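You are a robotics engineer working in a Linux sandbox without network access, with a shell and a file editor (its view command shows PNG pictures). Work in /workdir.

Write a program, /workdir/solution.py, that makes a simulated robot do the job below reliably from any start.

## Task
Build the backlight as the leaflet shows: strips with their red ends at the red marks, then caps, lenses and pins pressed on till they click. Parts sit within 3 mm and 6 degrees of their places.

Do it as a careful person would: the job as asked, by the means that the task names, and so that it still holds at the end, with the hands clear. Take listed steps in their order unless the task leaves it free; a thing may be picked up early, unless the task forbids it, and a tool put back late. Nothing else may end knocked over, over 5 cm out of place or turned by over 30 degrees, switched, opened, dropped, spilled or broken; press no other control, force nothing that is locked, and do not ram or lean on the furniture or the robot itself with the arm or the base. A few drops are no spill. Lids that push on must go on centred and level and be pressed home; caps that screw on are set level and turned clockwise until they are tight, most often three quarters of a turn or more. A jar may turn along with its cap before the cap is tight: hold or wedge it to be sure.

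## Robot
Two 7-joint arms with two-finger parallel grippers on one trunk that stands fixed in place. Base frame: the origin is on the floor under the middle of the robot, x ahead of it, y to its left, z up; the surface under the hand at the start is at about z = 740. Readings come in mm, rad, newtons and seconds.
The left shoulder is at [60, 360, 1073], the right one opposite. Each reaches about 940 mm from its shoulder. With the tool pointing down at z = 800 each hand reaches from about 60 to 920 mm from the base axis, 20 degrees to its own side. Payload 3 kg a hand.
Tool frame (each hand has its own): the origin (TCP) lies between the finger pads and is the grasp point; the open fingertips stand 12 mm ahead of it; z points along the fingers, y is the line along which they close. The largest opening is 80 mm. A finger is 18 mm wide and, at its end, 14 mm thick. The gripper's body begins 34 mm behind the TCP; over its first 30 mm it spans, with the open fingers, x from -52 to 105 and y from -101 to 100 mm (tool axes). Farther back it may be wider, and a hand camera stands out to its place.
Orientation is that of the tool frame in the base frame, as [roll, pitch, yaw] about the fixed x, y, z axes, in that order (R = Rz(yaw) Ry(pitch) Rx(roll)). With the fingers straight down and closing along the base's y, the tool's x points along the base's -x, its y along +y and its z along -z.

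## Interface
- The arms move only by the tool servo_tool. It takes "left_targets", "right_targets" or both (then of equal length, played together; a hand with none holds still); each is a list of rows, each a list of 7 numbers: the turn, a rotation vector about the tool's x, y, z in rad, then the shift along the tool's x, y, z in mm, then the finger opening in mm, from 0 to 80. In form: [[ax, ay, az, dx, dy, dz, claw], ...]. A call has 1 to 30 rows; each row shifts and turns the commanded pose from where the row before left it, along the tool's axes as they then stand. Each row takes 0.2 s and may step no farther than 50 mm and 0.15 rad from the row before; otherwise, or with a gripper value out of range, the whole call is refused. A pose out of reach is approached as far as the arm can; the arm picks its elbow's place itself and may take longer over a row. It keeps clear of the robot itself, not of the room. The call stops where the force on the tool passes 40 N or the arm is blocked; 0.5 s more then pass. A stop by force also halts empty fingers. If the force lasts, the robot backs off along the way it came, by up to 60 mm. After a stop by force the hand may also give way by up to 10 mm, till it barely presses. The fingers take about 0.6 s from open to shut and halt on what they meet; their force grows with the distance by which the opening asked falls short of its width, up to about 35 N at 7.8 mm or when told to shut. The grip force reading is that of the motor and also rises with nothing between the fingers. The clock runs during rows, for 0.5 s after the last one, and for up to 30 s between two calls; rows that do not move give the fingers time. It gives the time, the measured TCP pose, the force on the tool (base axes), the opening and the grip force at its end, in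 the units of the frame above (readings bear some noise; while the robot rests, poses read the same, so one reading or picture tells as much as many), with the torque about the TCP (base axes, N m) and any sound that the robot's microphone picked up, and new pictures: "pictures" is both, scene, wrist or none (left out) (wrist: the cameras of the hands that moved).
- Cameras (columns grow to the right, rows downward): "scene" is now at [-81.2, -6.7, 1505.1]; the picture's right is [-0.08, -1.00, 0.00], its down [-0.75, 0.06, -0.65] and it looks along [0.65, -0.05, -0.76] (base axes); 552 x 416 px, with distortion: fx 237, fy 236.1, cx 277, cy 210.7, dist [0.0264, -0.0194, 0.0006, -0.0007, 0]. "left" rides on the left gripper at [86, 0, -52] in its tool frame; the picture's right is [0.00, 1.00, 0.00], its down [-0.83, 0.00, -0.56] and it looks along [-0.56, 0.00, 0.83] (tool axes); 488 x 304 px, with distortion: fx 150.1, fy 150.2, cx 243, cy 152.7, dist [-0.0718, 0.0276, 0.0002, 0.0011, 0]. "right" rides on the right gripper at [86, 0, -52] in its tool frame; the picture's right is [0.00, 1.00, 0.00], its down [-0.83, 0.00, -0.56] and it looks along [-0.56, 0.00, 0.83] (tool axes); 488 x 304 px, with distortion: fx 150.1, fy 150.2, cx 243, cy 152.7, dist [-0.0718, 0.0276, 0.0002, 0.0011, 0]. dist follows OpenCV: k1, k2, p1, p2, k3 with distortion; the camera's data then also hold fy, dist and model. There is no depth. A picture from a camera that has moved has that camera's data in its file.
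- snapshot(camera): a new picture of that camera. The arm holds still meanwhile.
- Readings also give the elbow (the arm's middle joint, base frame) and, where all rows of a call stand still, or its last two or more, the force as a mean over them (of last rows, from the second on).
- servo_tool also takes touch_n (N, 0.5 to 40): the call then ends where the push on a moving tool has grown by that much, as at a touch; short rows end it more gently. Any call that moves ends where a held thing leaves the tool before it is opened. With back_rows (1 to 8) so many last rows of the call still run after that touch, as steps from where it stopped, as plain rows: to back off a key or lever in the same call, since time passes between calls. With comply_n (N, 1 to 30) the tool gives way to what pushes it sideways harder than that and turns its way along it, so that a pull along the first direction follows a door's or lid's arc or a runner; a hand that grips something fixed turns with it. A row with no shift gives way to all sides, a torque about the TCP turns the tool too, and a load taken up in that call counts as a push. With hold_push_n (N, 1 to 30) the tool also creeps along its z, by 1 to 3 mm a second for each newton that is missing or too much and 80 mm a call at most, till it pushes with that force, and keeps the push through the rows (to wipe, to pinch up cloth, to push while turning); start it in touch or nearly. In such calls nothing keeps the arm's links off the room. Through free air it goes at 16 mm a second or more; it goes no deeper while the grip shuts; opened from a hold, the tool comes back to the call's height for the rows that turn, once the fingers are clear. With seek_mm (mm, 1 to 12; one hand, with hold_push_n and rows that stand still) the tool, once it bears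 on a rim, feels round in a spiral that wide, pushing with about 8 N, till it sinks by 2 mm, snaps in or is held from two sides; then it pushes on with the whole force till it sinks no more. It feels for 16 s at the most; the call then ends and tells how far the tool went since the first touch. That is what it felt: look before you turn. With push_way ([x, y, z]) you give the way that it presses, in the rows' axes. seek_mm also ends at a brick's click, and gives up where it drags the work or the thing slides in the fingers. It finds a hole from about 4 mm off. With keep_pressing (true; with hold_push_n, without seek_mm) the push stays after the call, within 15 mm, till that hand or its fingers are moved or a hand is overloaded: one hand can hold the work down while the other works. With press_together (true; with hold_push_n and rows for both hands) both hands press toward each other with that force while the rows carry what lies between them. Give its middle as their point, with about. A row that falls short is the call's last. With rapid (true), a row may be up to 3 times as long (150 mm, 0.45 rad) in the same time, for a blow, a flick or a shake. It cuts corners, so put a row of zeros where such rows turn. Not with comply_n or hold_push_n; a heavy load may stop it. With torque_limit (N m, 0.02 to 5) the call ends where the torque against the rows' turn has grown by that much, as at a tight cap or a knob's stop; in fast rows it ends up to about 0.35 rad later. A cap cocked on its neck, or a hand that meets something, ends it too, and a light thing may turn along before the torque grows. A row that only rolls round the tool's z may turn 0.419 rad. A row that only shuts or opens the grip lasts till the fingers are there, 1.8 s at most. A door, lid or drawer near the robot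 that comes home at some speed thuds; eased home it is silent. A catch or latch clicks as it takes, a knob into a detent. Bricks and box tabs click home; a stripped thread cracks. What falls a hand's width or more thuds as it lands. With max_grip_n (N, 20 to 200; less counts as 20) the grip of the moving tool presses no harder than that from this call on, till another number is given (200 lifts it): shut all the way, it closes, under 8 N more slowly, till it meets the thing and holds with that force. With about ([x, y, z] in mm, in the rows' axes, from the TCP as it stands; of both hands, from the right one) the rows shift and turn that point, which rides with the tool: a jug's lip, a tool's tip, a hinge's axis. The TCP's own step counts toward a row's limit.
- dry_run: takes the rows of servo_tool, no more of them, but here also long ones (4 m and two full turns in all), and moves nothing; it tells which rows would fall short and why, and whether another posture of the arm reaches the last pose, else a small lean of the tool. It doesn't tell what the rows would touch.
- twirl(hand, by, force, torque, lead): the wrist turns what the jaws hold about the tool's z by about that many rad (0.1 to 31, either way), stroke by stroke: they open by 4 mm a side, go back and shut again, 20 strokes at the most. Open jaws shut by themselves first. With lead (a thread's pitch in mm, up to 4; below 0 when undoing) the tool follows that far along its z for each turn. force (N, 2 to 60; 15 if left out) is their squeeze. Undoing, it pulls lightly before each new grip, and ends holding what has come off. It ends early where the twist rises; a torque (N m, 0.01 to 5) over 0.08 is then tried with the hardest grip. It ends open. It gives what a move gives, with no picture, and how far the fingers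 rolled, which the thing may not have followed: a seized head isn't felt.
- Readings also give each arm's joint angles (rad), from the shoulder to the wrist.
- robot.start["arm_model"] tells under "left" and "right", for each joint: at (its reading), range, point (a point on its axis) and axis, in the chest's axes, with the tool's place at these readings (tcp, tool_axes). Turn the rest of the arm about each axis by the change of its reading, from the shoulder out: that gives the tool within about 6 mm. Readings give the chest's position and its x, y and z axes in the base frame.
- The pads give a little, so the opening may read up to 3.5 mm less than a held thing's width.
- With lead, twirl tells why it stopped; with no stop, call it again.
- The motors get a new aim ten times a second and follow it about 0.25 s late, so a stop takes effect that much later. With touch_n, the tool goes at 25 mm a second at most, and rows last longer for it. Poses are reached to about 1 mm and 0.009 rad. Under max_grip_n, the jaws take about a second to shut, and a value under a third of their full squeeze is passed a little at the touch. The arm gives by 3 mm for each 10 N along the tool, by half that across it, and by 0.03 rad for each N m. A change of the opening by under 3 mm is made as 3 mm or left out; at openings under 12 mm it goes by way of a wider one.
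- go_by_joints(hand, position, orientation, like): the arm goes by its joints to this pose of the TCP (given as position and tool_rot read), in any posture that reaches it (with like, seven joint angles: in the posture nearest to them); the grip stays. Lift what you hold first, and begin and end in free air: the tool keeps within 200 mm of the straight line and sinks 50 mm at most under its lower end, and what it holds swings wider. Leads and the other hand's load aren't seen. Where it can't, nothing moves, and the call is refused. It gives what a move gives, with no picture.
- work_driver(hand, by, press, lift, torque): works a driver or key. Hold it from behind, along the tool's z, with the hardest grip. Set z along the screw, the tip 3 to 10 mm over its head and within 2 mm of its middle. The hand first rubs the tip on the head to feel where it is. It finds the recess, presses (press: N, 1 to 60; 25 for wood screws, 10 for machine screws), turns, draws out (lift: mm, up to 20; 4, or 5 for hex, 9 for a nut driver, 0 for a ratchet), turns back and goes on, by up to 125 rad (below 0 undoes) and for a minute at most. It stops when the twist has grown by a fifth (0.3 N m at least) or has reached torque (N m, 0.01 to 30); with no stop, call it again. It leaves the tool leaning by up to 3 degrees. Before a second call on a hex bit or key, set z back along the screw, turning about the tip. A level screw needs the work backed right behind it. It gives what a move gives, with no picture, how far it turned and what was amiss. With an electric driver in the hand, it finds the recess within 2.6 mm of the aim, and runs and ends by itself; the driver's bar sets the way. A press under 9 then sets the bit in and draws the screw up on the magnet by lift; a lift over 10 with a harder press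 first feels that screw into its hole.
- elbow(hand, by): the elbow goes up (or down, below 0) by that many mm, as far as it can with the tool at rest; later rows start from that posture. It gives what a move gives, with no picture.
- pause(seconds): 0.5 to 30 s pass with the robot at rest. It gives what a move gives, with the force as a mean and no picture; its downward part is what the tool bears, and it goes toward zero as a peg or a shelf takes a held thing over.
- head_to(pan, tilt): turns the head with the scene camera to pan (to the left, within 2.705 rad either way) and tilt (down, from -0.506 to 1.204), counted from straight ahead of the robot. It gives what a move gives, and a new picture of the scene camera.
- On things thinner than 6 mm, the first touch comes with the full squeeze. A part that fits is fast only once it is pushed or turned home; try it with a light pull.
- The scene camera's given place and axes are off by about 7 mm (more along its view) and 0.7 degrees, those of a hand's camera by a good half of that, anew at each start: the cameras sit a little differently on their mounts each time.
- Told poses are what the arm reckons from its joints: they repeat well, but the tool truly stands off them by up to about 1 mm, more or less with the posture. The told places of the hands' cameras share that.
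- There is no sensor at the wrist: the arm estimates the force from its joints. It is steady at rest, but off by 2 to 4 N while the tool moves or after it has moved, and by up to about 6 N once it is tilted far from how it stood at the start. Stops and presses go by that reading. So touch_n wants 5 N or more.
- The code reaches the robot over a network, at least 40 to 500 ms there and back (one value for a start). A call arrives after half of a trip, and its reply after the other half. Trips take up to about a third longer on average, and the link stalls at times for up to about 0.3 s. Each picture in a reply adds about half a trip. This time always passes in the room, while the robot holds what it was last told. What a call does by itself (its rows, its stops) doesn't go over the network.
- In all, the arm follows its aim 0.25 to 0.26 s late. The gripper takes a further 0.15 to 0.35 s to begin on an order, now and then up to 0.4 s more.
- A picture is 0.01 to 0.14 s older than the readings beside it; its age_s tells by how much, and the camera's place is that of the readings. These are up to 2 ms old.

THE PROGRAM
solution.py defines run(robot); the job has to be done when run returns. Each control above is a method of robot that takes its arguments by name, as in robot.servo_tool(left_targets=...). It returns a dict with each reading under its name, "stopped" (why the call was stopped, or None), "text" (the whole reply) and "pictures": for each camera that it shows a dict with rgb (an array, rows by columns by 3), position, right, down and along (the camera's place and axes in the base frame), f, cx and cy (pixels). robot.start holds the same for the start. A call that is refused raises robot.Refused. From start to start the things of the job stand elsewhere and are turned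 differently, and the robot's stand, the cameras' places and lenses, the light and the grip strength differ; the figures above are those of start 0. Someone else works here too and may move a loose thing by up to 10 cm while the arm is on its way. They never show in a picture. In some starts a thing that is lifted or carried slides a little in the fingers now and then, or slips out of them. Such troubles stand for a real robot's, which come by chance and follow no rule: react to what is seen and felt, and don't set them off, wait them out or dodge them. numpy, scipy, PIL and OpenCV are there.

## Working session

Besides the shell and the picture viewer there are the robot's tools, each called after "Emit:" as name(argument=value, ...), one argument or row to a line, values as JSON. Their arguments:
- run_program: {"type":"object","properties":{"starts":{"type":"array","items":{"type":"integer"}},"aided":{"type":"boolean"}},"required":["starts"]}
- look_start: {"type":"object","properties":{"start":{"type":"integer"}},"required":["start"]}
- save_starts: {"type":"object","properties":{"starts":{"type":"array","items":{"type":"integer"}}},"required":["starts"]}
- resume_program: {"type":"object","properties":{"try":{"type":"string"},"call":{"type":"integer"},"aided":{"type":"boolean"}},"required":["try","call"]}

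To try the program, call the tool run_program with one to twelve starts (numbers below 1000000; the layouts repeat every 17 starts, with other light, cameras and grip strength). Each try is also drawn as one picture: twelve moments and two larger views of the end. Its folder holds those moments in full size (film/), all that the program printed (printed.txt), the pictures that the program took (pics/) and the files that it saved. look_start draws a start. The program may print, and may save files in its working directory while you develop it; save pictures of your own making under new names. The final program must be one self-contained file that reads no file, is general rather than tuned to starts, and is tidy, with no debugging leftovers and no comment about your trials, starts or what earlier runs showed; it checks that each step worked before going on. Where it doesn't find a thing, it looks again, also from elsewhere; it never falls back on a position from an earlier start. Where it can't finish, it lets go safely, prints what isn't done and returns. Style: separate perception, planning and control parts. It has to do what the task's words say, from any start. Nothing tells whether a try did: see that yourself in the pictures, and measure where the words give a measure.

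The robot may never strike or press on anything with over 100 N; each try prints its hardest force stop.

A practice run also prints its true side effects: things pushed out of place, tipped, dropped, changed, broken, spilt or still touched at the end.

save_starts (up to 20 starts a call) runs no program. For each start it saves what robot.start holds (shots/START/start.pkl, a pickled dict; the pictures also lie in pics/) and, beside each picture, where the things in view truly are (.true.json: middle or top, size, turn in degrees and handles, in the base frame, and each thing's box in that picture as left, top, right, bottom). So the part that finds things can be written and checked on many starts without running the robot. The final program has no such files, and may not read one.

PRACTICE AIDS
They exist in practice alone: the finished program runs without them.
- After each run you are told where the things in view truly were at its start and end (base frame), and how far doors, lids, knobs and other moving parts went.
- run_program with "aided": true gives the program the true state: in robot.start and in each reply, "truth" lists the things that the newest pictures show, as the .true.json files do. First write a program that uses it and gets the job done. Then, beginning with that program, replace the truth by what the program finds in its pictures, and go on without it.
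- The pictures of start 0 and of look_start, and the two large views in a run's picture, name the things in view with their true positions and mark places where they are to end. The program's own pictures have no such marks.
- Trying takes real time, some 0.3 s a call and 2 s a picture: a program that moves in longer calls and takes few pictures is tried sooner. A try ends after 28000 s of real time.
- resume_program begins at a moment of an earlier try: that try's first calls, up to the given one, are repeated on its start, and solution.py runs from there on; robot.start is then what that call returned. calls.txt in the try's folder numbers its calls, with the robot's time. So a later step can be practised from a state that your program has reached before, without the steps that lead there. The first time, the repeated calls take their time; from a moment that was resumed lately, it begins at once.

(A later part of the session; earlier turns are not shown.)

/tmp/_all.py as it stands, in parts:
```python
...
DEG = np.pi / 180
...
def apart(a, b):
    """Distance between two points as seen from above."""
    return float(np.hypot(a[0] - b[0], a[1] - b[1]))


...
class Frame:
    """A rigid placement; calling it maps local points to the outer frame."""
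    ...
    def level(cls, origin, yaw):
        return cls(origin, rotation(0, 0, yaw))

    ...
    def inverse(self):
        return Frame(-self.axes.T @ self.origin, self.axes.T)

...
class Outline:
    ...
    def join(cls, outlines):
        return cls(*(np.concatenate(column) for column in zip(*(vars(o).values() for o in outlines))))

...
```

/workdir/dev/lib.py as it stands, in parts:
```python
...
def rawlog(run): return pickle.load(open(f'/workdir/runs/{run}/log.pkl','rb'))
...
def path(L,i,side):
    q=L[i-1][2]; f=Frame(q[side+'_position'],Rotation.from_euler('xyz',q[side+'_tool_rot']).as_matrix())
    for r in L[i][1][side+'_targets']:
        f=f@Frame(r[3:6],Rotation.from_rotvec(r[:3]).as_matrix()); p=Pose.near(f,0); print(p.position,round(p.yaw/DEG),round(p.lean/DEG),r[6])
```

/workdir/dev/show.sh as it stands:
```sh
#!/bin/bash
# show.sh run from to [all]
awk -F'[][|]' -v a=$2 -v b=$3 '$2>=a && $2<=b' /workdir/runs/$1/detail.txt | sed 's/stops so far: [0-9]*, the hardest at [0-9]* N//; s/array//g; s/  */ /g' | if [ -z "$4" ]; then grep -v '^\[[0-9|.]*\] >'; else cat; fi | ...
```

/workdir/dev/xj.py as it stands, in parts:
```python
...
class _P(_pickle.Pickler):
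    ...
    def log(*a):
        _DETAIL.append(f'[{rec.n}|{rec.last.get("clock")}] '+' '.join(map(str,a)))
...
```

```bash
cd /workdir/dev; W=220 ./show.sh 038_start326 317 341 all; python3 - <<'EOF'
from lib import *
L=rawlog('038_start326')
for i in range(326,341):
    n,k,q=L[i]
    hs=[h for h in ('left','right') if h+'_targets' in k]
    if not hs: print(i,n); continue
    h=hs[0]
    T=q.get('truth') or []
    print(i,h,len(k[h+'_targets']),q[h+'_position'],q[h+'_contact_force'],q[h+'_opening'],q.get('heard'),q['stopped'] and q['stopped'][:20],[(t['name'][:9],t['centre'],t['tilt']) for t in T if 'chassis' in t['name'] or ('strip' in t['name'] and t['centre'][0]<560) or ('lens' in t['name'] and apart(t['centre'],q[h+'_position'])<20)])
EOF
```

```text
[317|703.8] SEATED 15
[317|703.8] ADVANCE lens
[318|706.5] chassis (([607.5, 88.9, 740.7]), -87.5)
[318|706.5] filled? lens at (-80, -60) None
[318|706.5] filled? lens at (0, -60) None
[318|706.5] filled? lens at (80, -60) None
[318|706.5] INSPECT left lens[670.9 276.5 744.9] t180 y0 q0.91 T lens d[ 1.1 -0.5 -0.9] t180 y-15.0
[319|710.6] examine 2 lens[671. 276.5 744.9] t180 y0 q0.92 q [0.92] T lens d[ 1. -0.5 -0.9] t180 y-15.0
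[320|712.9] lower left (671,282,755.9 y90 l0) over -0.2 xy [-0.4 0.5] yaw 0.1 F [ 1.1 0.9 -2.4] CLICK
[321|714.3] grip 16.4 [ 5.5 0. 10.8] put lean 0
[324|721.9] lower left (760,485,755.7 y90 l0) over -0.1 xy [ 0.7 -0.5] yaw 0.1 F [0.1 0.6 0.3] CLICK
[326|724.7] SET DOWN
[326|724.7] ADVANCE lens
[327|727.7] filled? lens at (-80, -60) None
[327|727.7] filled? lens at (0, -60) None
[327|727.7] filled? lens at (80, -60) None
[327|727.7] INSPECT left lens[780.2 236.5 744.9] t0 y0 q0.96 T lens d[ 0.8 0.5 -0.9] t0 y87.0
[328|734.0] examine 2 lens[780. 236.9 744.8] t0 y0 q0.96 q [0.96, 0.95] T lens d[ 1. 0.1 -0.8] t0 y87.0
[329|736.6] lower left (780,237,754.3 y15 l0) over 0.5 xy [-0. -0.1] yaw -0.3 F [-0.4 0. -3. ] CLICK
[330|738.0] grip 16.2 [-0. 0. 10.] seating
[331|742.7] chassis (([608. , 89.2, 741.2]), -87.42)
[332|745.0] lower left (552,6,768.3 y-105 l0) over 0.3 xy [0.3 0.7] yaw -0.11 F [-0.3 1. 0. ] 
[337|749.1] PRESS 27 5/2@0.2 9/4@0.1 14/4@0.1 16/3@0.0 21/4@-0.7! xy [0.4 1.1] op 16.2
[340|753.2] SEATED 16
[340|753.2] ADVANCE lens
[341|757.0] INSPECT left lens[690.5 461.1 744.9] t180 y0 q0.97 T lens d[ 0.5 -0.1 -0.9] t180 y90.0
326 left 5 [760.4, 485.2, 785.4] [-0.8, 0.4, -0.3] 30.4 None None [('backlight', [608.0, 89.0, 750.0], 0), ('diode str', [548.0, 86.0, 755.0], 0), ('diode len', [761.0, 479.0, 744.0], 180)]
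327 left 10 [750.7, 289.3, 789.2] [-2.2, 0.3, -2.6] 30.4 None None [('backlight', [608.0, 89.0, 750.0], 0), ('diode str', [548.0, 86.0, 755.0], 0)]
328 left 23 [780.4, 236.5, 775.8] [-1.2, -0.3, -3.5] 30.4 None None [('backlight', [608.0, 89.0, 750.0], 0), ('diode str', [548.0, 86.0, 755.0], 0), ('diode len', [781.0, 237.0, 744.0], 0)]
329 left 7 [780.0, 236.8, 754.8] [-0.4, 0.0, -3.0] 30.4 None None [('backlight', [608.0, 89.0, 750.0], 0), ('diode str', [548.0, 86.0, 755.0], 0), ('diode len', [781.0, 237.0, 744.0], 0)]
330 left 2 [780.1, 236.8, 754.8] [-0.2, 0.0, -2.9] 16.2 None None [('backlight', [608.0, 89.0, 750.0], 0), ('diode str', [548.0, 86.0, 755.0], 0), ('diode len', [781.0, 237.0, 744.0], 0)]
331 left 20 [552.0, 6.1, 790.0] [-0.4, 1.2, 0.2] 16.2 None None [('backlight', [608.0, 89.0, 750.0], 0), ('diode str', [548.0, 86.0, 755.0], 0), ('diode len', [552.0, 5.0, 779.0], 0)]
332 left 8 [551.9, 7.1, 768.6] [-0.3, 1.0, 0.0] 16.2 None None [('backlight', [608.0, 87.0, 750.0], 0), ('diode str', [548.0, 87.0, 755.0], 0), ('diode len', [552.0, 6.0, 758.0], 1)]
333 left 1 [551.8, 7.1, 768.5] [-1.1, 1.8, 4.8] 16.2 None None [('backlight', [607.0, 87.0, 750.0], 0), ('diode str', [548.0, 87.0, 755.0], 0), ('diode len', [552.0, 6.0, 758.0], 1)]
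334 left 1 [551.9, 7.1, 768.4] [-2.7, 2.8, 9.0] 16.2 None None [('backlight', [607.0, 87.0, 750.0], 0), ('diode str', [548.0, 87.0, 755.0], 0), ('diode len', [552.0, 6.0, 758.0], 1)]
335 left 1 [551.9, 7.2, 768.4] [-3.4, 2.5, 13.8] 16.2 None None [('backlight', [607.0, 87.0, 750.0], 0), ('diode str', [548.0, 87.0, 755.0], 0), ('diode len', [552.0, 6.0, 758.0], 1)]
336 left 1 [551.8, 7.2, 768.3] [-2.4, 2.5, 16.4] 16.2 None None [('backlight', [607.0, 87.0, 750.0], 0), ('diode str', [548.0, 87.0, 755.0], 0), ('diode len', [552.0, 6.0, 757.0], 1)]
337 left 1 [552.0, 7.5, 767.6] [-3.2, 2.1, 21.1] 16.2 snap None [('backlight', [607.0, 87.0, 750.0], 0), ('diode str', [548.0, 86.0, 755.0], 0), ('diode len', [552.0, 7.0, 757.0], 1)]
338 left 3 [552.2, 7.4, 767.7] [-2.9, -1.5, -0.9] 16.2 None None [('backlight', [607.0, 87.0, 750.0], 0), ('diode str', [548.0, 86.0, 755.0], 0), ('diode len', [552.0, 6.0, 757.0], 1)]
339 left 1 [552.5, 7.3, 767.3] [-0.9, -2.5, -2.1] 26.2 None None [('backlight', [608.0, 87.0, 750.0], 0), ('diode str', [548.0, 86.0, 755.0], 0), ('diode len', [552.0, 6.0, 757.0], 0)]
340 left 5 [552.2, 7.5, 796.9] [1.9, -0.3, -1.2] 26.2 None None [('backlight', [608.0, 87.0, 750.0], 0), ('diode str', [548.0, 86.0, 755.0], 0), ('diode len', [552.0, 6.0, 757.0], 0)]
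```

```bash
cd /workdir; cat src/b4_scene.py
```

```text
# =============================================================================
# Perception: what is known to be where
# =============================================================================

class Relief:
    """The height of some things on the table, on a grid of 1 mm."""

    CORNER, SIZE = vec(100, -900), (1100, 1800)

    def __init__(self, table, pieces):
        """Each convex piece counts as high as its highest point."""
        self.table = table
        self.heights = np.full(self.SIZE[::-1], table, np.float32)
        self.widened = {}
        for points in sorted(pieces, key=lambda piece: piece[:, 2].max()):
            hull = cv2.convexHull(np.round(points[:, :2] - self.CORNER).astype(np.int32))
            cv2.fillConvexPoly(self.heights, hull, max(table, float(points[:, 2].max())))

    def under(self, points, room=0):
        """The greatest height within room of each point."""
        if room not in self.widened:
            disc = cv2.getStructuringElement(cv2.MORPH_ELLIPSE if room < 8 else cv2.MORPH_RECT, (2 * room + 1,) * 2)
            self.widened[room] = cv2.dilate(self.heights, disc)
        cells = np.clip(np.round(points[..., :2] - self.CORNER), 0, vec(*self.SIZE) - 1).astype(int)
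        return self.widened[room][cells[..., 1], cells[..., 0]]

    def clears(self, points, room, headroom):
        return bool((points[:, 2] - self.under(points, room)).min() >= headroom)


@dataclass(eq=False)
class Seat:
    """A place in the chassis for a strip (kind None) or a part: where its origin belongs."""
    kind: Kind
    point: np.ndarray
    filled: bool = False

    def __str__(self):
        return f"{self.kind.name if self.kind else 'strip'} at ({self.point[0]:.0f}, {self.point[1]:.0f})"


class Scene:
    """The things on the table as last seen, and which seats are filled."""

    def __init__(self):
        self.table = NOMINAL_TABLE
        self.furniture, self.strips, self.parts = {}, [], []
        self.bare_table = self.table_edge = self.half_turned = None
        self.seats = (
            [Seat(None, vec(0, y, LAID_STRIP_HEIGHT)) for y in RIB_ROWS]
            + [Seat(kind, vec(x, y, LAID_STRIP_HEIGHT + kind.half_height))
               for kind, xs in ((CAP, STRIP_HOLES), (LENS, DIODES)) for y in RIB_ROWS for x in xs]
            + [Seat(PIN, vec(x, y, SOCKET_HEIGHT + PIN.half_height)) for x, y in SOCKETS])

    @property
    def chassis(self):
        return self.furniture["chassis"]

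    def open_seats(self, kind):
        return [seat for seat in self.seats if seat.kind is kind and not seat.filled]

    def loose(self, kind):
        return self.strips if kind is None else [part for part in self.parts if part.kind is kind]

    def holes(self):
        """Where a pin can stand on its drum."""
        sockets = [self.chassis(seat.point) for seat in self.seats if seat.kind is PIN]
        return sockets + list(self.furniture["holder"](HOLDER_HOLES) if "holder" in self.furniture else [])

    def free_holes(self):
        return [hole for hole in self.holes() if not self.over_chassis(hole) and self.is_free(hole, PIN)]

    def is_free(self, point, kind, but=None):
        """Whether no loose part leaves too little room for one of that kind at a point."""
        return all(apart(point, part.centre) > part.kind.radius + kind.radius + 2.5
                   for part in self.parts if part is not but)

    def seat_under(self, part):
        """The open seat on which a part stands, or None."""
        return next((seat for seat in self.open_seats(part.kind)
                     if part.upright and apart(self.chassis(seat.point), part.centre) < 2.5), None)

    def forget(self, thing):
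        self.strips = [strip for strip in self.strips if strip is not thing]
        self.parts = [part for part in self.parts if part is not thing]

    def pieces(self, without=None, parts=True):
        things = [(frame, PIECES[name]) for name, frame in self.furniture.items()]
        things += [(self.chassis @ Frame(seat.point), seat.kind.pieces if seat.kind else STRIP_PIECES)
                   for seat in self.seats if seat.filled]
        things += [(strip, STRIP_PIECES) for strip in self.strips if strip is not without]
        things += [(part.frame, part.kind.pieces) for part in self.parts if parts and part is not without]
        return [frame(piece) for frame, pieces in things for piece in pieces]

    def ground(self):
        """What parts may rest on."""
        return Relief(self.table, self.pieces(parts=False))

    def survey(self, views):
        """Takes stock of everything from views that cover the table."""
        self.furniture.update(find_furniture(views, self.table))
        if "chassis" not in self.furniture:
            return
        self.strips = self.loose_strips(find_strips(views, self.table)) if self.open_seats(None) else []
        overview = Overview(views, self.table)
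        green = cv2.medianBlur((overview.votes(is_table) > 0).astype(np.uint8), 7)
        inland = cv2.erode(green, np.ones((21, 21), np.uint8), borderValue=0) > 0
        self.bare_table = overview.points[::10, ::10][inland[::10, ::10]]
        self.table_edge = cv2.convexHull(overview.points[inland][:, :2].astype(np.float32))
        unseen = [part for part in self.parts if not any(view.shows(part) for view in views)]
        self.parts = self.find_parts(views)
        self.parts += [part for part in unseen if all(apart(part.centre, other.centre) > 15 for other in self.parts)]

    def loose_strips(self, strips):
        """Leaves out the strips that have been laid."""
        for seat in self.seats:
            if seat.kind is None and seat.filled and strips:
                nearest = min(strips, key=lambda strip: self.strip_error(strip, seat))
                strips = [strip for strip in strips if strip is not nearest or self.strip_error(strip, seat) > 14]
        return strips

    def strip_error(self, strip, seat):
        """How far a strip's holes are from the feet of a seat's studs."""
        holes = np.array([(x, 0, 0) for x in STRIP_HOLES])
        return abs(strip(holes) - self.chassis(seat.point + holes)).max()

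    def buried(self, strip):
        """Whether some other loose strip lies over a strip's place."""
        others = [other(piece) for other in self.strips if other is not strip for piece in STRIP_PIECES]
        face = strip(grid(np.arange(-STRIP_HALF[0], STRIP_HALF[0], 3), (-STRIP_HALF[1], 0, STRIP_HALF[1])))
        return bool((Relief(self.table, others).under(face) > face[..., 2] + 0.5).any())

    def over_chassis(self, points, margin=0.0):
        return (abs(self.chassis.inverse()(points)[..., :2]) < vec(*CHASSIS_HALF) + margin).all(-1)

    def inland(self, point):
        """How far a point lies from the table's edge."""
        return cv2.pointPolygonTest(self.table_edge, point[:2].tolist(), True) + 40

    def spots(self, view, ground):
        """Guesses at the blue and the pale parts in one view."""
        leaflet = [self.furniture["leaflet"](piece * (1, 1.1, 1)) for piece in PIECES["leaflet"]
                   if "leaflet" in self.furniture]
        pale = [self.chassis(slab(CHASSIS_HALF, WALL_HEIGHT))] + [
            strip(slab(vec(*STRIP_HALF) + 3, PLUG_HEIGHT)) for strip in self.strips]
        rays = view.rays
        heights = self.table + vec(0.5, 5, 10, 15, 19, 25, 60, 120, 190, 250)
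        samples = np.array([view.at_height(rays, height) for height in heights if height < view.camera.origin[2]])
        free = view.sees(samples[0], border=1)
        for kind, test, screens in ((CAP, is_blue, leaflet), (LENS, is_pale, leaflet + pale)):
            screened = (Relief(self.table, screens).under(samples, 2) > samples[..., 2]).any(0)
            for ray, pixels in view.blobs(test, rays, free & ~screened):
                path = view.at_height(ray, self.table + np.arange(40.0, 3, -1)[:, None])
                centre = path[np.argmax(path[:, 2] <= ground.under(path) + 5.5)]
                area = pixels * (np.linalg.norm(centre - view.camera.origin) / view.focal[0]) ** 2
                if pixels > 3 and 35 < area < 1500 and self.inland(centre) > 5:
                    yield Part(kind, centre)

    def strays(self, view):
        """Guesses at pale parts that have fallen into the chassis, as far as a view looks down into it."""
        eye = view.camera.origin
        if not self.open_seats(CAP) and self.over_chassis(eye, eye[2] - self.table):
            for spot in self.backdrop(view).spots():
                if self.over_chassis(spot, -6) and unit(eye - spot)[2] > 0.72:
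                    yield Part(LENS, spot)

    def review(self, view, centre, radius):
        """Brings the loose parts round a point up to date."""
        def covered(part):
            return apart(part.centre, centre) < radius and view.shows(part)

        found = self.find_parts([view], covered)
        self.parts = found + [part for part in self.parts if not covered(part)
                              and not any(self.shows_same(view, new, part) for new in found)]

    def find_parts(self, views, wanted=lambda guess: True):
        """The loose parts that the views show, each as told by the view that shows it best."""
        ground = self.ground()
        guesses = [(view, guess) for view in views for guess in (*self.spots(view, ground), *self.strays(view))
                   if wanted(guess)]
        guesses.sort(key=lambda pair: np.sum((pair[0].camera.origin - pair[1].centre) ** 2 * (3, 3, 1)))
        known = [Part(seat.kind, self.chassis(seat.point)) for seat in self.seats if seat.kind and seat.filled]
        parts = []
        for view, guess in guesses:
            if not any(self.shows_same(view, guess, other) for other in known + parts):
                part = self.settle(self.identify([view], guess, 7), ground)
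                if part.quality > 0.52 and not any(self.shows_same(view, part, other) for other in known + parts):
                    parts.append(part)
        return parts

    def identify(self, views, guess, scope):
        """What the views show within scope of a guess, as a sighting for each."""
        near = self.over_chassis(guess.centre, 20)
        patches = [Patch(view, guess, scope, self.backdrop(view) if near else None) for view in views]
        return best_sightings(patches, guess)

    def backdrop(self, view):
        if view.backdrop is None:
            details = CHASSIS_DETAILS + [piece + seat.point for seat in self.seats if seat.filled
                                         for piece in (seat.kind.pieces if seat.kind else [PLUG_PIECE])]
            details += [DIODE_PIECE + seat.point - LENS.half_height * UP
                        for seat in self.open_seats(LENS) if not self.shows_filled(view, seat)]
            details += [block((STRIP_HOLES[1], STRIP_HALF[0] + 1), (y - STRIP_HALF[1], y + STRIP_HALF[1]),
                              LAID_STRIP_HEIGHT, FLOOR_HEIGHT) for y in RIB_ROWS if not self.open_seats(CAP)]
            view.backdrop = Backdrop(view, self.chassis_in(view) or self.chassis, details)
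        return view.backdrop

    @staticmethod
    def shows_same(view, part, other):
        offset = np.cross(other.centre - part.centre, unit(part.centre - view.camera.origin))
        return (part.kind is CAP) == (other.kind is CAP) and np.linalg.norm(offset) < other.kind.radius + 6

    def settle(self, sightings, ground):
        """The part that the sightings show, at the height that suits what it rests on."""
        part = sightings[0].part
        sights = [(sighting.eye, sighting.part.centre) for sighting in sightings]
        centre = triangulate(sights, part.centre[2], 5.0)
        supports = np.unique(ground.under(centre + np.vstack([ring(3, 0, 8), ring(0, 0, 1)])))
        on_its_peg = part.kind is PIN and part.upright and all(apart(hole, centre) > 7 for hole in self.holes())
        height = min(supports + (-PEG_TIP[2] if on_its_peg else part.clearance), key=lambda z: abs(z - centre[2]))
        crossing = min(a.ray @ b.ray for a in sightings for b in sightings) < np.cos(20 * DEG)
        doubt = 5.0 if crossing and abs(height - centre[2]) > 3 else 0.6
        quality = np.mean([sighting.part.quality for sighting in sightings])
        return self.as_remembered(replace(part, centre=triangulate(sights, height, doubt), quality=quality))

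    def as_remembered(self, part):
        """A part on its side looks much alike from both ends, so one that was just stood there keeps its facing."""
        known = self.half_turned
        if (known and known.kind is part.kind and apart(known.centre, part.centre) < 20
                and known.frame.axis @ part.frame.axis < -0.8):
            return replace(part, yaw=part.yaw + np.pi, tilt=np.pi - part.tilt)
        return part

    def chassis_features(self, eye):
        """The outline of all that is fixed in the chassis by now."""
        laid = [seat.point for seat in self.seats if seat.kind is None and seat.filled]
        covers = [seat for seat in self.seats if seat.kind and seat.filled]
        bare_rows = [y for y in RIB_ROWS if all(point[1] != y for point in laid)]
        strip, rim = strip_outline(), rim_outline(eye)
        steep = unit(eye - rim.points)[:, 2] > 0.5
        outline = Outline.join([chassis_outline(eye, bare_rows), rim.where(steep)]
                               + [over_the_wall(replace(strip, points=strip.points + point), eye) for point in laid])
        for seat in covers:
            outline = outline.where(np.linalg.norm((outline.points - seat.point)[:, :2], axis=1) > 7)
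        drums = [Outline.silhouette([seat.kind.drum + seat.point], eye, BLUE if seat.kind is CAP else ANY, spacing=2.5)
                 for seat in covers if seat.kind is not PIN]
        return Outline.join([outline] + [over_the_wall(drum, eye) for drum in drums])

    def agreement(self, view, chassis):
        """How well a view bears out a place of the chassis, lengthwise or crosswise, whichever is less."""
        outline = self.chassis_features(chassis.inverse()(view.camera.origin))
        visible, found, _, offsets = view.find_edges(chassis(outline.points), outline, chassis.axes, 2)
        hits, lengthwise = found & (abs(offsets) < 0.9), abs(outline.tangents[:, 0]) > 0.8
        return min(hits[some].sum() / (visible[some].sum() + 4) for some in (lengthwise, ~lengthwise))

    def chassis_in(self, view, scope=6):
        """The chassis' frame as a view shows it, or None if it is not within about scope of where it was."""
        steps = np.arange(-scope, scope + 1, 6)
        shifts = sorted(grid(steps, steps).reshape(-1, 3), key=np.linalg.norm)
        best, found = 0.42, None
        for shift in shifts:
            frame, _ = fit_level([view], self.chassis_features, self.chassis @ Frame(shift), (2, 2, 0.7, 0.01),
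                                 (6, 4, 2, 2))
            agreement = self.agreement(view, frame)
            if agreement > best:
                best, found = agreement, frame
            if best > 0.55:
                break
        return found

    def track_chassis(self, view, scope=6):
        """Follows the chassis as it creeps; returns what chassis_in does."""
        frame = self.chassis_in(view, scope)
        if frame:
            self.furniture["chassis"] = Frame.level((*frame.origin[:2], self.table), frame.yaw)
        return frame

    def shows_filled(self, view, seat):
        """Whether a seat is seen to hold its part, or None if the view can't tell."""
        if seat.kind is None:
            _, strip = fit_strip([view], self.chassis @ Frame(seat.point), (2, 2, 3, 0.02, 0.03, 0.01))
            return strip is not None and self.strip_error(strip, seat) < 3
        top = self.chassis(seat.point + seat.kind.half_height * UP)
        if not view.sees(top + ring(12, 0, 6)).all():
            return None
        if seat.kind is CAP:
            return is_blue(view.colours(top + ring(2.5, 0, 8))).mean() > 0.7
        if seat.kind is PIN:
            return is_beige(view.colours(top + ring(4.5, 0, 12))).mean() > 0.5
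        return find_diode(view, self.chassis(seat.point + DIODE_IN_LENS)) is None

    @staticmethod
    def locate(view, chassis, seat):
        """Where a seat is, or None if it is covered; strips have some play, so a lens goes by its diode."""
        diode = chassis(seat.point + DIODE_IN_LENS)
        if seat.kind is not LENS or not view.sees(diode + ring(6, 0, 8)).all():
            return chassis(seat.point)
        seen = find_diode(view, diode)
        return None if seen is None else seen - DIODE_IN_LENS
```

```bash
cd /workdir; cat src/b2_chassis.py; cat dev/endview.py; ls runs/038_start326 runs/038_start326/film
```

```text
# =============================================================================
# Perception: the large things
# =============================================================================

class Overview:
    """Several views merged into one plan of the workplace, at one height."""

    GRAIN = 4.0

    def __init__(self, views, height):
        self.points = grid(np.arange(200, 1100, self.GRAIN), np.arange(-800, 801, self.GRAIN), height)
        self.colours = [view.colours_at(view.project(self.points)) for view in views]
        self.weights = [view.sees(self.points) * unit(view.camera.origin - self.points)[..., 2] ** 4
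                        for view in views]

    def votes(self, test):
        """From 1 where all views pass a colour test to -1 where none does; 0 where none sees."""
        return (sum(weight * np.where(test(colours), 1, -1) for colours, weight in zip(self.colours, self.weights))
                / (sum(self.weights) + 0.01))

    def covered_by(self, frame, half, margin=0.0):
        return (abs(frame.inverse()(self.points)[..., :2]) < vec(*half) + margin).all(-1)

    def best_match(self, votes, pattern, size, yaws):
        """Where a pattern agrees best with the votes: the score, 2 at most, and its x, y and yaw.

        pattern(x, y) gives the regions that should and that should not have votes.
        """
        steps = np.arange(-(size // self.GRAIN), size // self.GRAIN + 1) * self.GRAIN
        best = (-np.inf,)
        for yaw in yaws:
            x, y, _ = np.moveaxis(grid(steps, steps) @ rotation(0, 0, yaw), -1, 0)
            inside, around = pattern(x, y)
            scores = cv2.filter2D(votes, -1, inside / inside.sum() - around / around.sum(),
                                  borderType=cv2.BORDER_CONSTANT)
            cell = np.unravel_index(scores.argmax(), scores.shape)
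            best = max(best, (scores[cell], *self.points[cell][:2], yaw))
        return best

    def find_box(self, votes, half, table, least):
        def pattern(x, y):
            beyond = np.maximum(abs(x) - half[0], abs(y) - half[1])
            return beyond < -2, (beyond > 3) & (beyond < 14)

        score, x, y, yaw = self.best_match(votes, pattern, np.hypot(*half) + 20, np.arange(0, 180, 3) * DEG)
        return Frame.level((x, y, table), yaw) if score > least else None


def slid(frame):
    """Placement for fit_outline: a frame that slides, rises and turns about its z."""
    return lambda values, _view=None: frame @ Frame.level(values[:3], values[3])


def nudged(frame):
    """Placement for fit_outline: a frame that moves freely."""
    return lambda values, _view=None: frame @ Frame.nudge(values)


def fit_level(views, outline_from, frame, spread, reaches):
    fit = fit_outline(views, outline_from, slid(frame), spread, reaches)
    return slid(frame)(fit.values), fit


def both_ways(frame):
    return [frame, frame @ Frame.level((0, 0, 0), np.pi)]


def balance_colours(views, table):
    """A first white balance, from the colour that fills most of the workplace."""
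    points = grid(np.arange(350, 800, 10), np.arange(-600, 601, 10), table)
    colours = np.concatenate([view.colours(points) for view in views]) + 1
    greener = colours[colours[:, 0] < np.percentile(colours[:, 0] / colours[:, 1], 50) * colours[:, 1]]
    views[0].optics.gain = views[0].optics.gain * TABLE_COLOUR / np.median(greener, axis=0)


def top_edges(half, height, mix):
    """Outline of a box's top, for fit_outline."""
    outline = Outline.rectangle((-half[0], half[0]), (-half[1], half[1]), height, mix, spacing=8, trim=6)
    return lambda _eye: outline


def box_contour(half, height, mix):
    return lambda eye: Outline.silhouette([slab(half, height)], eye, mix, spacing=3)


rim_outline = top_edges(CHASSIS_HALF, WALL_HEIGHT, NOT_GREEN)
holder_outline = box_contour(HOLDER_HALF, TRAY_HEIGHT, NOT_GREEN + DARK)


def over_the_wall(outline, eye):
    """Leaves out what the chassis' own walls hide."""
    shares = (WALL_HEIGHT - outline.points[:, 2:]) / (eye[2] - outline.points[:, 2:])
    crossing = outline.points + shares * (eye - outline.points)
    return outline.where((abs(crossing[:, :2]) < vec(*CHASSIS_HALF) - WALL_THICKNESS - 2).all(1))


def socket_outline(eye, x=0.0, y=0.0):
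    body = np.vstack([ring(SOCKET_RADIUS, MARK_HEIGHT), ring(SOCKET_RADIUS, SOCKET_HEIGHT)]) + vec(x, y, 0)
    return Outline.join([Outline.silhouette([body], eye, DARK, spacing=2),
                         Outline.circle((x, y, SOCKET_HEIGHT), SOCKET_BORE, DARK, 12)])


def chassis_outline(eye, bare_rows=RIB_ROWS):
    """The red marks, the sockets and the far edges of the ribs that are still bare."""
    pieces = [socket_outline(eye, x, y) for x, y in SOCKETS]
    for y in RIB_ROWS:
        mark = Outline.rectangle(MARK_SPAN, (y - MARK_HALF_WIDTH, y + MARK_HALF_WIDTH), MARK_HEIGHT, RED)
        lid = RIB_HEIGHT if y in bare_rows else LAID_STRIP_HEIGHT + PLUG_HEIGHT
        hidden_from = -STRIP_HALF[0] - 1 - max(0.0, eye[0] + STRIP_HALF[0]) * (lid - MARK_HEIGHT) / (eye[2] - lid)
        pieces.append(mark.where(mark.points[:, 0] < hidden_from))
    for y in bare_rows:
        for side in (-1, 1):
            edge = y + side * RIB_HALF_WIDTH
            if side * (edge - eye[1]) > 0:
                pieces.append(Outline.line((side * 110, edge, RIB_HEIGHT), (-side * 110, edge, RIB_HEIGHT),
                                           DARK, spacing=12))
    return over_the_wall(Outline.join(pieces), eye)


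def find_chassis(views, table):
    """Searches the whole table for the chassis; returns its frame, or None."""
    overview = Overview(views, table + WALL_HEIGHT)
    frame = overview.find_box(overview.votes(is_neutral), CHASSIS_HALF, table, 1.0)
    if frame is None:
        return None
    frame, _ = fit_level(views, rim_outline, frame, (10, 10, 0.01, 0.05), (6, 4, 3))
    marks = grid(np.arange(MARK_SPAN[0] - 4, MARK_SPAN[1] + 9, 2), np.add.outer(RIB_ROWS, (-6, 0, 6)).ravel(),
                 MARK_HEIGHT)
    redness = [sum((view.colours(way(marks)) @ RED > 30).sum() for view in views) for way in both_ways(frame)]
    return both_ways(frame)[int(np.argmax(redness))] if max(redness) > 2 * min(redness) + 5 else None


def darkest_spot(view, point, scope=7.0):
    """Looks for a hole of the holder near a point; returns how much darker than the top it is, and its middle."""
    steps = np.arange(-scope - 4, scope + 4.1, 0.5)
    points = point + grid(steps, steps)
    if not view.sees(point + ring(scope, 0, 8)).all():
        return 0.0, point
    light = cv2.GaussianBlur(view.colours_at(view.project(points)).mean(-1), (0, 0), 3)
    inner = np.s_[8:-8, 8:-8]
    cell = np.unravel_index(light[inner].argmin(), light[inner].shape)
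    return 1 - light[inner][cell] / np.percentile(light, 30), points[inner][cell]


def find_hole(view, point):
    """The middle of the holder's hole near a point, or None."""
    darkness, spot = darkest_spot(view, point)
    if darkness < 0.25:
        return None
    rim = Outline.circle((0, 0, 0), HOLDER_BORE, DARK)
    return fit_level([view], lambda _eye: rim, Frame(spot), (1, 1, 0.01, 0.001), (2, 2))[0].origin


def find_furniture(views, table):
    """Finds the chassis, the leaflet and what the parts are supplied on; returns their frames by name."""
    found = {"chassis": find_chassis(views, table)}
    low, trays = Overview(views, table), Overview(views, table + TRAY_HEIGHT)
    elsewhere = ~trays.covered_by(found["chassis"], CHASSIS_HALF, 4) if found["chassis"] else 1
    green, wood = trays.votes(is_table), trays.votes(is_wood)

    def lower_edge(x, y):
        along = abs(y) < LEAFLET_HALF_WIDTH
        beside = (abs(abs(y) - LEAFLET_HALF_WIDTH - 25) < 15) & (abs(x - 8) < 8)
        return along & (x > 3) & (x < 45), (along & (x < -4) & (x > -20)) | beside

    score, x, y, yaw = low.best_match(-low.votes(is_table) * elsewhere * (low.points[..., 0] > 700), lower_edge,
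                                      LEAFLET_HALF_WIDTH + 50, np.arange(-44, 45, 2) * DEG)
    if score > 1.2:
        found["leaflet"] = Frame.level((x, y, table), yaw)
        elsewhere = elsewhere & ~trays.covered_by(found["leaflet"] @ Frame((200, 0, 0)), (200, LEAFLET_HALF_WIDTH), 20)
    found["holder"] = trays.find_box(np.maximum(trays.votes(is_black), -green - 1) * elsewhere, HOLDER_HALF, table, 1.0)
    found["board"] = trays.find_box(wood * elsewhere, BOARD_HALF, table, 1.3)
    if found["board"]:
        elsewhere = elsewhere & ~trays.covered_by(found["board"], BOARD_HALF, 6)
    found["rack"] = trays.find_box(np.where(elsewhere, (wood - green) / 2, -1), RACK_HALF, table, 0.7)
    for name, outline_from in (("holder", holder_outline), ("board", top_edges(BOARD_HALF, TRAY_HEIGHT, PALE)),
                               ("rack", top_edges(RACK_HALF, RACK_PLATE, NOT_GREEN))):
        if found[name]:
            found[name], _ = fit_level(views, outline_from, found[name], (4, 4, 0.01, 0.04), (3, 2, 2))
    if found["holder"]:
        found["holder"] = max(both_ways(found["holder"]), key=lambda way: sum(
            darkest_spot(view, hole)[0] ** 2 for view in views for hole in way(HOLDER_HOLES)))
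    return {name: frame for name, frame in found.items() if frame}


def calibrate(views, chassis):
    """Learns a camera's mount error and colour cast from its views of the bare chassis.

    Returns the chassis' frame as that arm sees it, or None if the views don't agree.
    """
    optics = views[0].optics

    def place(values, view):
        return (view.camera @ Frame.nudge(values[4:]).inverse() @ view.told.inverse()
                @ slid(chassis)(values))

    spread = (8, 8, 0.05, 0.03, 5, 5, 5, 0.01, 0.01, 0.01)
    rough = fit_outline(views, rim_outline, place, spread, (22, 18, 14, 10, 6, 4, 3))
    fine = fit_outline(views, chassis_outline, place, spread, (4, 3, 2, 2, 2), rough.values)
    if rough.support < 0.7 or fine.support < 0.5:
        return None
    optics.mount, optics.calibrated = Frame.nudge(fine.values[4:]), True
    chassis = slid(chassis)(fine.values)
    floor = chassis(grid(range(-120, 121, 10), (-36, -24, 24, 36), FLOOR_HEIGHT))
    white = np.concatenate([view.colours(floor) for view in views])
    white = white[((white / optics.gain).max(1) < 250) & (white.min(1) > 120)]
    if len(white):
        optics.gain = optics.gain / np.median(white / white[:, 1:2], axis=0)
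    return chassis


def strip_outline(_eye=None):
    x, y = STRIP_HALF
    return Outline.join(
        [Outline.line((-side * 130, -side * y, 0), (side * 130, -side * y, 0), ANY, 8) for side in (1, -1)]
        + [Outline.circle((x, 0, 0), HOLE_RADIUS, DARK, 8) for x in STRIP_HOLES]
        + [Outline.circle((x, 0, DIODE_HEIGHT), DIODE_RADIUS, YELLOW, 12) for x in DIODES]
        + [Outline.rectangle(PLUG_SPAN, (-PLUG_HALF_WIDTH, PLUG_HALF_WIDTH), PLUG_HEIGHT, RED, 4)])


def fit_strip(views, frame, spread):
    """Refines a strip's frame; returns the fit's support and the frame, or 0 and None if no strip is there."""
    fit = fit_outline(views, strip_outline, nudged(frame), spread, (5, 3, 2, 2))
    return (fit.support, frame @ Frame.nudge(fit.values)) if fit.support > 0.56 and fit.count > 25 else (0.0, None)


def find_diode(view, point, scope=6.0):
    """The middle of the bare diode near a point, or None if it is covered."""
    steps = np.arange(-scope, scope + 0.1, 0.25)
    points = point + grid(steps, steps)
    colours = view.colours_at(view.project(points))
    yellow = colours @ YELLOW
    if (yellow / (colours @ BRIGHT + 20)).max() < 0.2:
        return None
    weights = (yellow - (np.median(yellow) + yellow.max()) / 2).clip(0)
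    return np.tensordot(weights, points, 2) / weights.sum()


def triangulate(sights, height, doubt):
    """The point nearest to some lines of sight, each from an eye to a point, given that it lies about that high."""
    normal, moment = np.outer(UP, UP) / doubt ** 2, UP * height / doubt ** 2
    for eye, point in sights:
        across = (np.eye(3) - np.outer(unit(point - eye), unit(point - eye))) * 250 ** 2 / np.sum((point - eye) ** 2)
        normal, moment = normal + across, moment + across @ eye
    return np.linalg.solve(normal, moment)


def trace_strip(views, guess, rolls):
    """Like fit_strip, for a strip that may lie aslant: its diodes give its line, about which the rolls are tried."""
    diodes = {}
    for x in DIODES:
        point = guess((x, 0, DIODE_HEIGHT))
        sights = [(view.camera.origin, find_diode(view, point, 10)) for view in views if view.sees(point[None])[0]]
        sights = [(eye, spot) for eye, spot in sights if spot is not None]
        if sights:
            diodes[x] = triangulate(sights, point[2], 10.0)
    if len(diodes) < 2:
        return 0.0, None
    along, middle = np.polyfit(list(diodes), list(diodes.values()), 1)
    line = Frame.level(middle, bearing(along)) @ Frame(axes=rotation(0, -np.arcsin(unit(along)[2]), 0))
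    guesses = [line @ Frame(axes=rotation(roll, 0, 0)) @ Frame(-DIODE_HEIGHT * UP) for roll in rolls]
    return max((fit_strip(views, guess, (3, 3, 3, 0.12, 0.03, 0.02)) for guess in guesses), key=lambda pair: pair[0])


def find_strips(views, table):
    """Finds strips by a red plug with three yellow diodes in line."""
    yaws = np.arange(0, 360, 0.5) * DEG
    diodes = np.array([(x, 0, DIODE_HEIGHT) for x in DIODES])
    probes = diodes[:, None] + np.outer((0, -9, 9), (1, 0, 0)) - PLUG
    fan = np.stack([probes @ rotation(0, 0, yaw).T for yaw in yaws])
    plugs = [(view, ray) for view in views for ray, pixels in view.blobs(is_red, view.rays) if pixels > 5]
    found = []
    for view, ray in sorted(plugs, key=lambda plug: plug[1][2]):
        guesses = np.array([view.at_height(ray, table + height + PLUG_HEIGHT) for height in range(2, 30, 3)])
        if any(apart(guess, strip(PLUG)) < 8 for guess in guesses for _, strip in found):
            continue
        points = (guesses[:, None, None, None] + fan).reshape(-1, 3, 3)
        yellow = np.array([other.colours_at(other.project(points)) @ YELLOW for other in views])
        seen = np.array([other.sees(points[:, 0]) for other in views])
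        contrast = (seen * (yellow[..., 0] - yellow[..., 1:].max(-1))).max(0).clip(0, 50)
        scores = contrast.reshape(len(guesses), len(yaws), len(DIODES)).sum(-1)
        index, turn = np.unravel_index(scores.argmax(), scores.shape)
        guess = Frame.level(guesses[index], yaws[turn]) @ Frame(-PLUG)
        # The two arms don't quite agree, so only one of them is asked.
        nearest = sorted((other for other in views if other.optics is view.optics),
                         key=lambda other: (other is not view, apart(other.camera.origin, guess.origin)))
        support, strip = trace_strip(nearest[:3], guess, [0.0]) if scores.max() > 45 else (0.0, None)
        if strip:
            found.append((support + scores.max() / 150, strip))
    # A red mark in line with two diodes looks much like a strip, so each diode goes to the best claim on it.
    strips = []
    for _, strip in sorted(found, key=lambda pair: -pair[0]):
        if all(sum(apart(a, b) < 12 for a in strip(diodes) for b in other(diodes)) < 2 for other in strips):
            strips.append(strip)
    return strips
"""endview.py run start:x,y,yaw ... : plan of the chassis, each spot from the latest picture that shows it past the gripper"""
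import sys; sys.path.insert(0,'/workdir/dev')
from lib import *
import os
CAM=Frame(CAMERA,np.array([[0,1,0],[-.829,0,-.559],[-.559,0,.829]]).T)
def view(png):
    p=json.load(open(png[:-3]+'json')); p['rgb']=cv2.imread(png)[...,::-1]
    v=View(p,Optics(),Frame(),80); v.tool=v.told@CAM.inverse()
    v.gripper_boxes=[b for o in (0,25,50) for b in finger_boxes(o)]+[PALM_BOX]; return v
ims=[]
for a in sys.argv[2:]:
    s,c=a.split(':'); x,y,yaw=map(float,c.split(','))
    ch=Frame.level((x,y,740),yaw*DEG); k=1.2
    P=sorted([f for f in glob.glob(f'/workdir/runs/{sys.argv[1]}_start{s}/pics/*.png') if 'scene' not in f],key=lambda f:-int(os.path.basename(f).split('_')[0]))
    pts=ch(grid(np.arange(-176,176,1/k),-np.arange(-104,104,1/k),17)); im=np.zeros((*pts.shape[:2],3),np.uint8); todo=np.ones(pts.shape[:2],bool); used=[]
    for f in P[:45]:
        v=view(f); ok=todo&v.sees(pts)&(unit(v.camera.origin-pts)[...,2]>.55)
        if ok.sum()<600 or v.camera.origin[2]<880: continue
        im[ok]=cv2.remap(v.rgb,*np.moveaxis(v.project(pts).astype(np.float32),-1,0),cv2.INTER_CUBIC).clip(0,255)[ok]; todo&=~ok; used.append(os.path.basename(f).split('_')[0])
    cv2.putText(im,f'{s}: '+' '.join(used),(4,12),0,.45,(255,255,0),1)
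    ims.append(im)
sheet(ims,3)
runs/038_start326:
calls.txt
detail.txt
film
film.png
log.pkl
pics
printed.txt
solution.py
states.pkl

runs/038_start326/film:
00_0s.png
01_24s.png
02_85s.png
03_147s.png
04_217s.png
05_272s.png
06_375s.png
07_469s.png
08_651s.png
09_805s.png
10_1049s.png
11_1138s.png
```

```bash
cd /workdir/dev; cat > s3.py <<'EOF'
from lib import *
import re,os,sys
for d in sorted(glob.glob('/workdir/runs/0[23]*_start*')):
    run=os.path.basename(d)
    if not os.path.exists(d+'/log.pkl') or not os.path.exists(d+'/detail.txt'): continue
    D=open(d+'/detail.txt').read()
    if 'ADVANCE lens' not in D: continue
    L=rawlog(run); ch=None; hist={}
    first=int(re.search(r'\[(\d+)\|[\d.]+\] ADVANCE (cap|lens)',D)[1])
    if first>len(L): continue
    for i,(n,k,q) in enumerate(L):
        T=q.get('truth')
        if not T or i<first: continue
        c=[t for t in T if 'chassis' in t['name']]
        if not c: continue
        ch=Frame.level(c[0]['centre'],c[0]['yaw']*DEG).inverse()
        S=[ch(t['centre']) for t in T if 'strip' in t['name'] and t['centre'][2]<759]
        for s in S:
            hist.setdefault(round(s[1]/60),[]).append((i,s[0]))
    if not hist: continue
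    out=[]
    for r in sorted(hist):
        h=np.array(hist[r]); out.append(f"{np.median(h[:30,1]):+.1f}->{np.median(h[-30:,1]):+.1f} (max {abs(h[:,1]).max():.1f})")
    print(run,' | '.join(out))
EOF
python3 s3.py
```

```text
020_start52 +127.1->+132.4 (max 132.5) | +0.5->+0.6 (max 0.8) | +0.0->-1.0 (max 1.0) | -0.5->-1.6 (max 1.6)
020_start53 +0.1->+1.0 (max 1.1) | +0.0->+0.0 (max 260.4) | -0.0->-0.0 (max 1.0)
020_start55 +0.3->+0.2 (max 1.3) | -1.0->+0.0 (max 1.1) | -1.3->-0.2 (max 1.4) | +257.7->+262.4 (max 262.4)
020_start57 +0.2->+0.6 (max 1.0) | +0.0->+0.5 (max 0.9) | -0.2->+0.3 (max 1.8)
020_start58 +1.3->+0.3 (max 1.4) | +1.1->+0.0 (max 1.1) | +0.8->-0.3 (max 1.3) | -208.9->-210.0 (max 210.0)
020_start59 -77.5->-77.5 (max 77.5) | +0.8->+0.1 (max 0.8) | +1.1->+0.0 (max 1.1) | -0.7->-0.2 (max 0.8)
020_start61 +155.1->+154.6 (max 155.1) | -0.9->-0.6 (max 1.3) | +0.0->+0.0 (max 0.9) | -0.5->+0.6 (max 0.9)
020_start63 +171.4->+172.4 (max 172.4) | -0.5->+0.0 (max 0.5) | +0.0->+0.5 (max 1.0) | -0.5->+0.1 (max 0.8)
020_start64 +0.1->-0.9 (max 0.9) | +0.0->-1.0 (max 1.1) | -0.1->+0.9 (max 259.8)
020_start65 -0.4->+1.6 (max 1.6) | -1.0->+1.0 (max 1.2) | -0.6->+0.4 (max 1.6) | +48.0->+48.0 (max 49.0)
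020_start66 +0.0->-1.0 (max 1.1) | +0.0->+0.0 (max 1.0) | -0.0->+0.0 (max 286.0)
020_start68 +35.6->+37.5 (max 37.8) | -0.7->+0.5 (max 1.8) | +0.0->+2.9 (max 3.2) | +0.6->-0.5 (max 1.5)
021_start70 +0.0->-1.0 (max 1.0) | -1.0->-1.0 (max 260.3) | +0.9->-1.0 (max 1.0)
021_start78 +155.1->+152.4 (max 155.1) | +0.5->-2.2 (max 3.3) | +0.0->+0.0 (max 1.3) | +0.4->-0.0 (max 1.3)
022_start71 -0.1->-0.6 (max 1.1) | -0.1->+0.1 (max 1.1) | +0.1->+0.2 (max 264.1)
022_start72 +0.2->+0.2 (max 0.8) | +1.0->-1.0 (max 1.0) | -0.3->-1.3 (max 1.3) | +258.5->+257.5 (max 260.7)
022_start74 +204.2->+203.2 (max 205.1) | +0.2->-0.4 (max 1.3) | -0.9->+0.5 (max 1.3) | -0.2->-0.0 (max 1.0)
022_start75 -0.3->-0.7 (max 1.3) | +0.0->+0.0 (max 1.0) | +0.8->-0.2 (max 1.2) | -205.5->-203.5 (max 208.9)
022_start76 -73.7->-75.6 (max 75.6) | -0.4->+0.7 (max 0.7) | -0.1->+0.0 (max 1.0) | +0.3->+0.3 (max 1.3)
022_start77 -61.5->-60.5 (max 61.5) | -1.1->-1.1 (max 1.1) | +0.0->+0.0 (max 1.0) | +0.1->+0.1 (max 1.1)
022_start80 +171.4->+175.3 (max 175.6) | -0.8->-0.4 (max 1.5) | -0.3->+0.0 (max 1.3) | -0.8->-0.6 (max 1.5)
022_start81 +0.1->+0.1 (max 0.9) | -0.1->+0.0 (max 1.0) | -1.2->-0.1 (max 259.8)
022_start82 -0.4->-0.4 (max 1.4) | +0.0->+0.0 (max 1.0) | +0.6->+0.4 (max 0.6) | +49.1->+50.9 (max 51.9)
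022_start83 +0.0->+0.1 (max 1.1) | +0.0->-0.0 (max 1.0) | -0.0->-0.6 (max 284.6)
022_start84 +0.1->+0.1 (max 1.2) | +0.0->-0.1 (max 274.6) | -0.2->-0.2 (max 1.1)
022_start86 +126.1->+124.9 (max 126.1) | +0.7->-0.5 (max 0.7) | +1.0->+0.0 (max 1.0) | +0.5->+0.5 (max 1.3)
026_start110 -73.6->-66.1 (max 73.7) | +0.7->+3.5 (max 3.5) | +1.0->+0.0 (max 1.1) | +0.3->+0.3 (max 1.7)
026_start131 +168.9->+168.9 (max 168.9) | +0.5->-1.3 (max 2.6) | +0.0->+0.0 (max 0.9) | +0.1->+0.7 (max 1.1)
026_start134 +0.0->+0.0 (max 1.0) | +0.0->+1.0 (max 1.0) | -0.0->-0.0 (max 285.6)
026_start139 -0.1->+0.9 (max 1.1) | +0.5->+0.0 (max 1.0) | +0.1->+0.1 (max 266.0)
026_start52 +126.1->+129.4 (max 130.7) | +0.5->+0.6 (max 1.4) | +0.0->+0.0 (max 1.0) | +0.5->+0.4 (max 1.4)
026_start63 +173.6->+176.6 (max 176.6) | -0.5->+0.6 (max 0.9) | +0.0->+0.0 (max 1.3) | +0.1->-0.3 (max 0.7)
026_start65 -0.4->+0.6 (max 1.6) | -0.2->+0.0 (max 1.0) | +0.2->-0.6 (max 0.6) | +48.0->+48.2 (max 48.2)
026_start71 -1.1->+0.9 (max 1.1) | -1.0->+0.0 (max 1.0) | -0.9->+0.1 (max 265.1)
026_start77 -61.5->-59.6 (max 61.5) | -1.1->-0.1 (max 1.1) | +0.0->+0.0 (max 1.0) | +0.1->+1.1 (max 1.1)
026_start80 +171.4->+170.8 (max 174.3) | -0.5->+0.5 (max 0.8) | +0.0->+0.0 (max 1.3) | +0.5->+0.5 (max 0.8)
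026_start84 +0.1->-0.8 (max 0.9) | +0.0->+0.0 (max 275.1) | -0.2->-0.1 (max 1.2)
026_start86 +124.9->+128.6 (max 129.7) | +0.5->+0.6 (max 1.7) | +0.0->+0.5 (max 1.0) | +0.5->+0.4 (max 0.7)
030_start155 +0.0->+0.6 (max 1.1) | +0.0->+0.0 (max 258.3) | -0.1->+0.4 (max 1.1)
038_start320 +0.4->+0.6 (max 0.8) | +0.8->+0.0 (max 1.2) | -0.6->+0.4 (max 1.4) | +49.0->+49.0 (max 49.1)
038_start321 +0.0->+1.0 (max 1.0) | -1.0->-0.0 (max 1.0) | -0.1->-0.1 (max 284.6)
038_start322 +0.2->+1.2 (max 1.2) | +0.0->+0.0 (max 271.2) | +0.8->-0.2 (max 1.3)
038_start323 +35.9->+35.9 (max 36.9) | -0.7->+0.3 (max 1.2) | +0.0->-1.0 (max 1.0) | +0.4->+0.4 (max 1.7)
038_start324 +127.1->+127.9 (max 127.9) | +0.7->+0.1 (max 0.7) | +0.0->+0.0 (max 1.0) | +0.5->+0.1 (max 1.4)
038_start325 +0.1->+0.0 (max 1.0) | +0.0->+0.0 (max 258.3) | -0.0->-0.0 (max 1.0)
038_start326 -0.1->-2.1 (max 3.1) | -1.0->+0.0 (max 1.0) | +0.1->+0.1 (max 264.0)
038_start327 -0.8->-0.7 (max 0.8) | -1.0->+0.0 (max 1.0) | -0.3->-0.3 (max 1.7) | +258.8->+259.8 (max 260.8)
038_start329 +203.2->+203.8 (max 203.8) | -0.4->+1.5 (max 1.5) | +0.0->+0.0 (max 1.4) | -0.5->-0.2 (max 1.0)
038_start330 -0.7->+0.2 (max 1.8) | +0.0->+0.0 (max 1.1) | -1.3->+0.6 (max 1.4) | -208.9->-203.0 (max 211.5)
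038_start331 -73.7->-74.7 (max 74.7) | +0.7->+0.6 (max 1.6) | +0.0->+0.0 (max 1.0) | +0.4->-0.7 (max 0.8)
```

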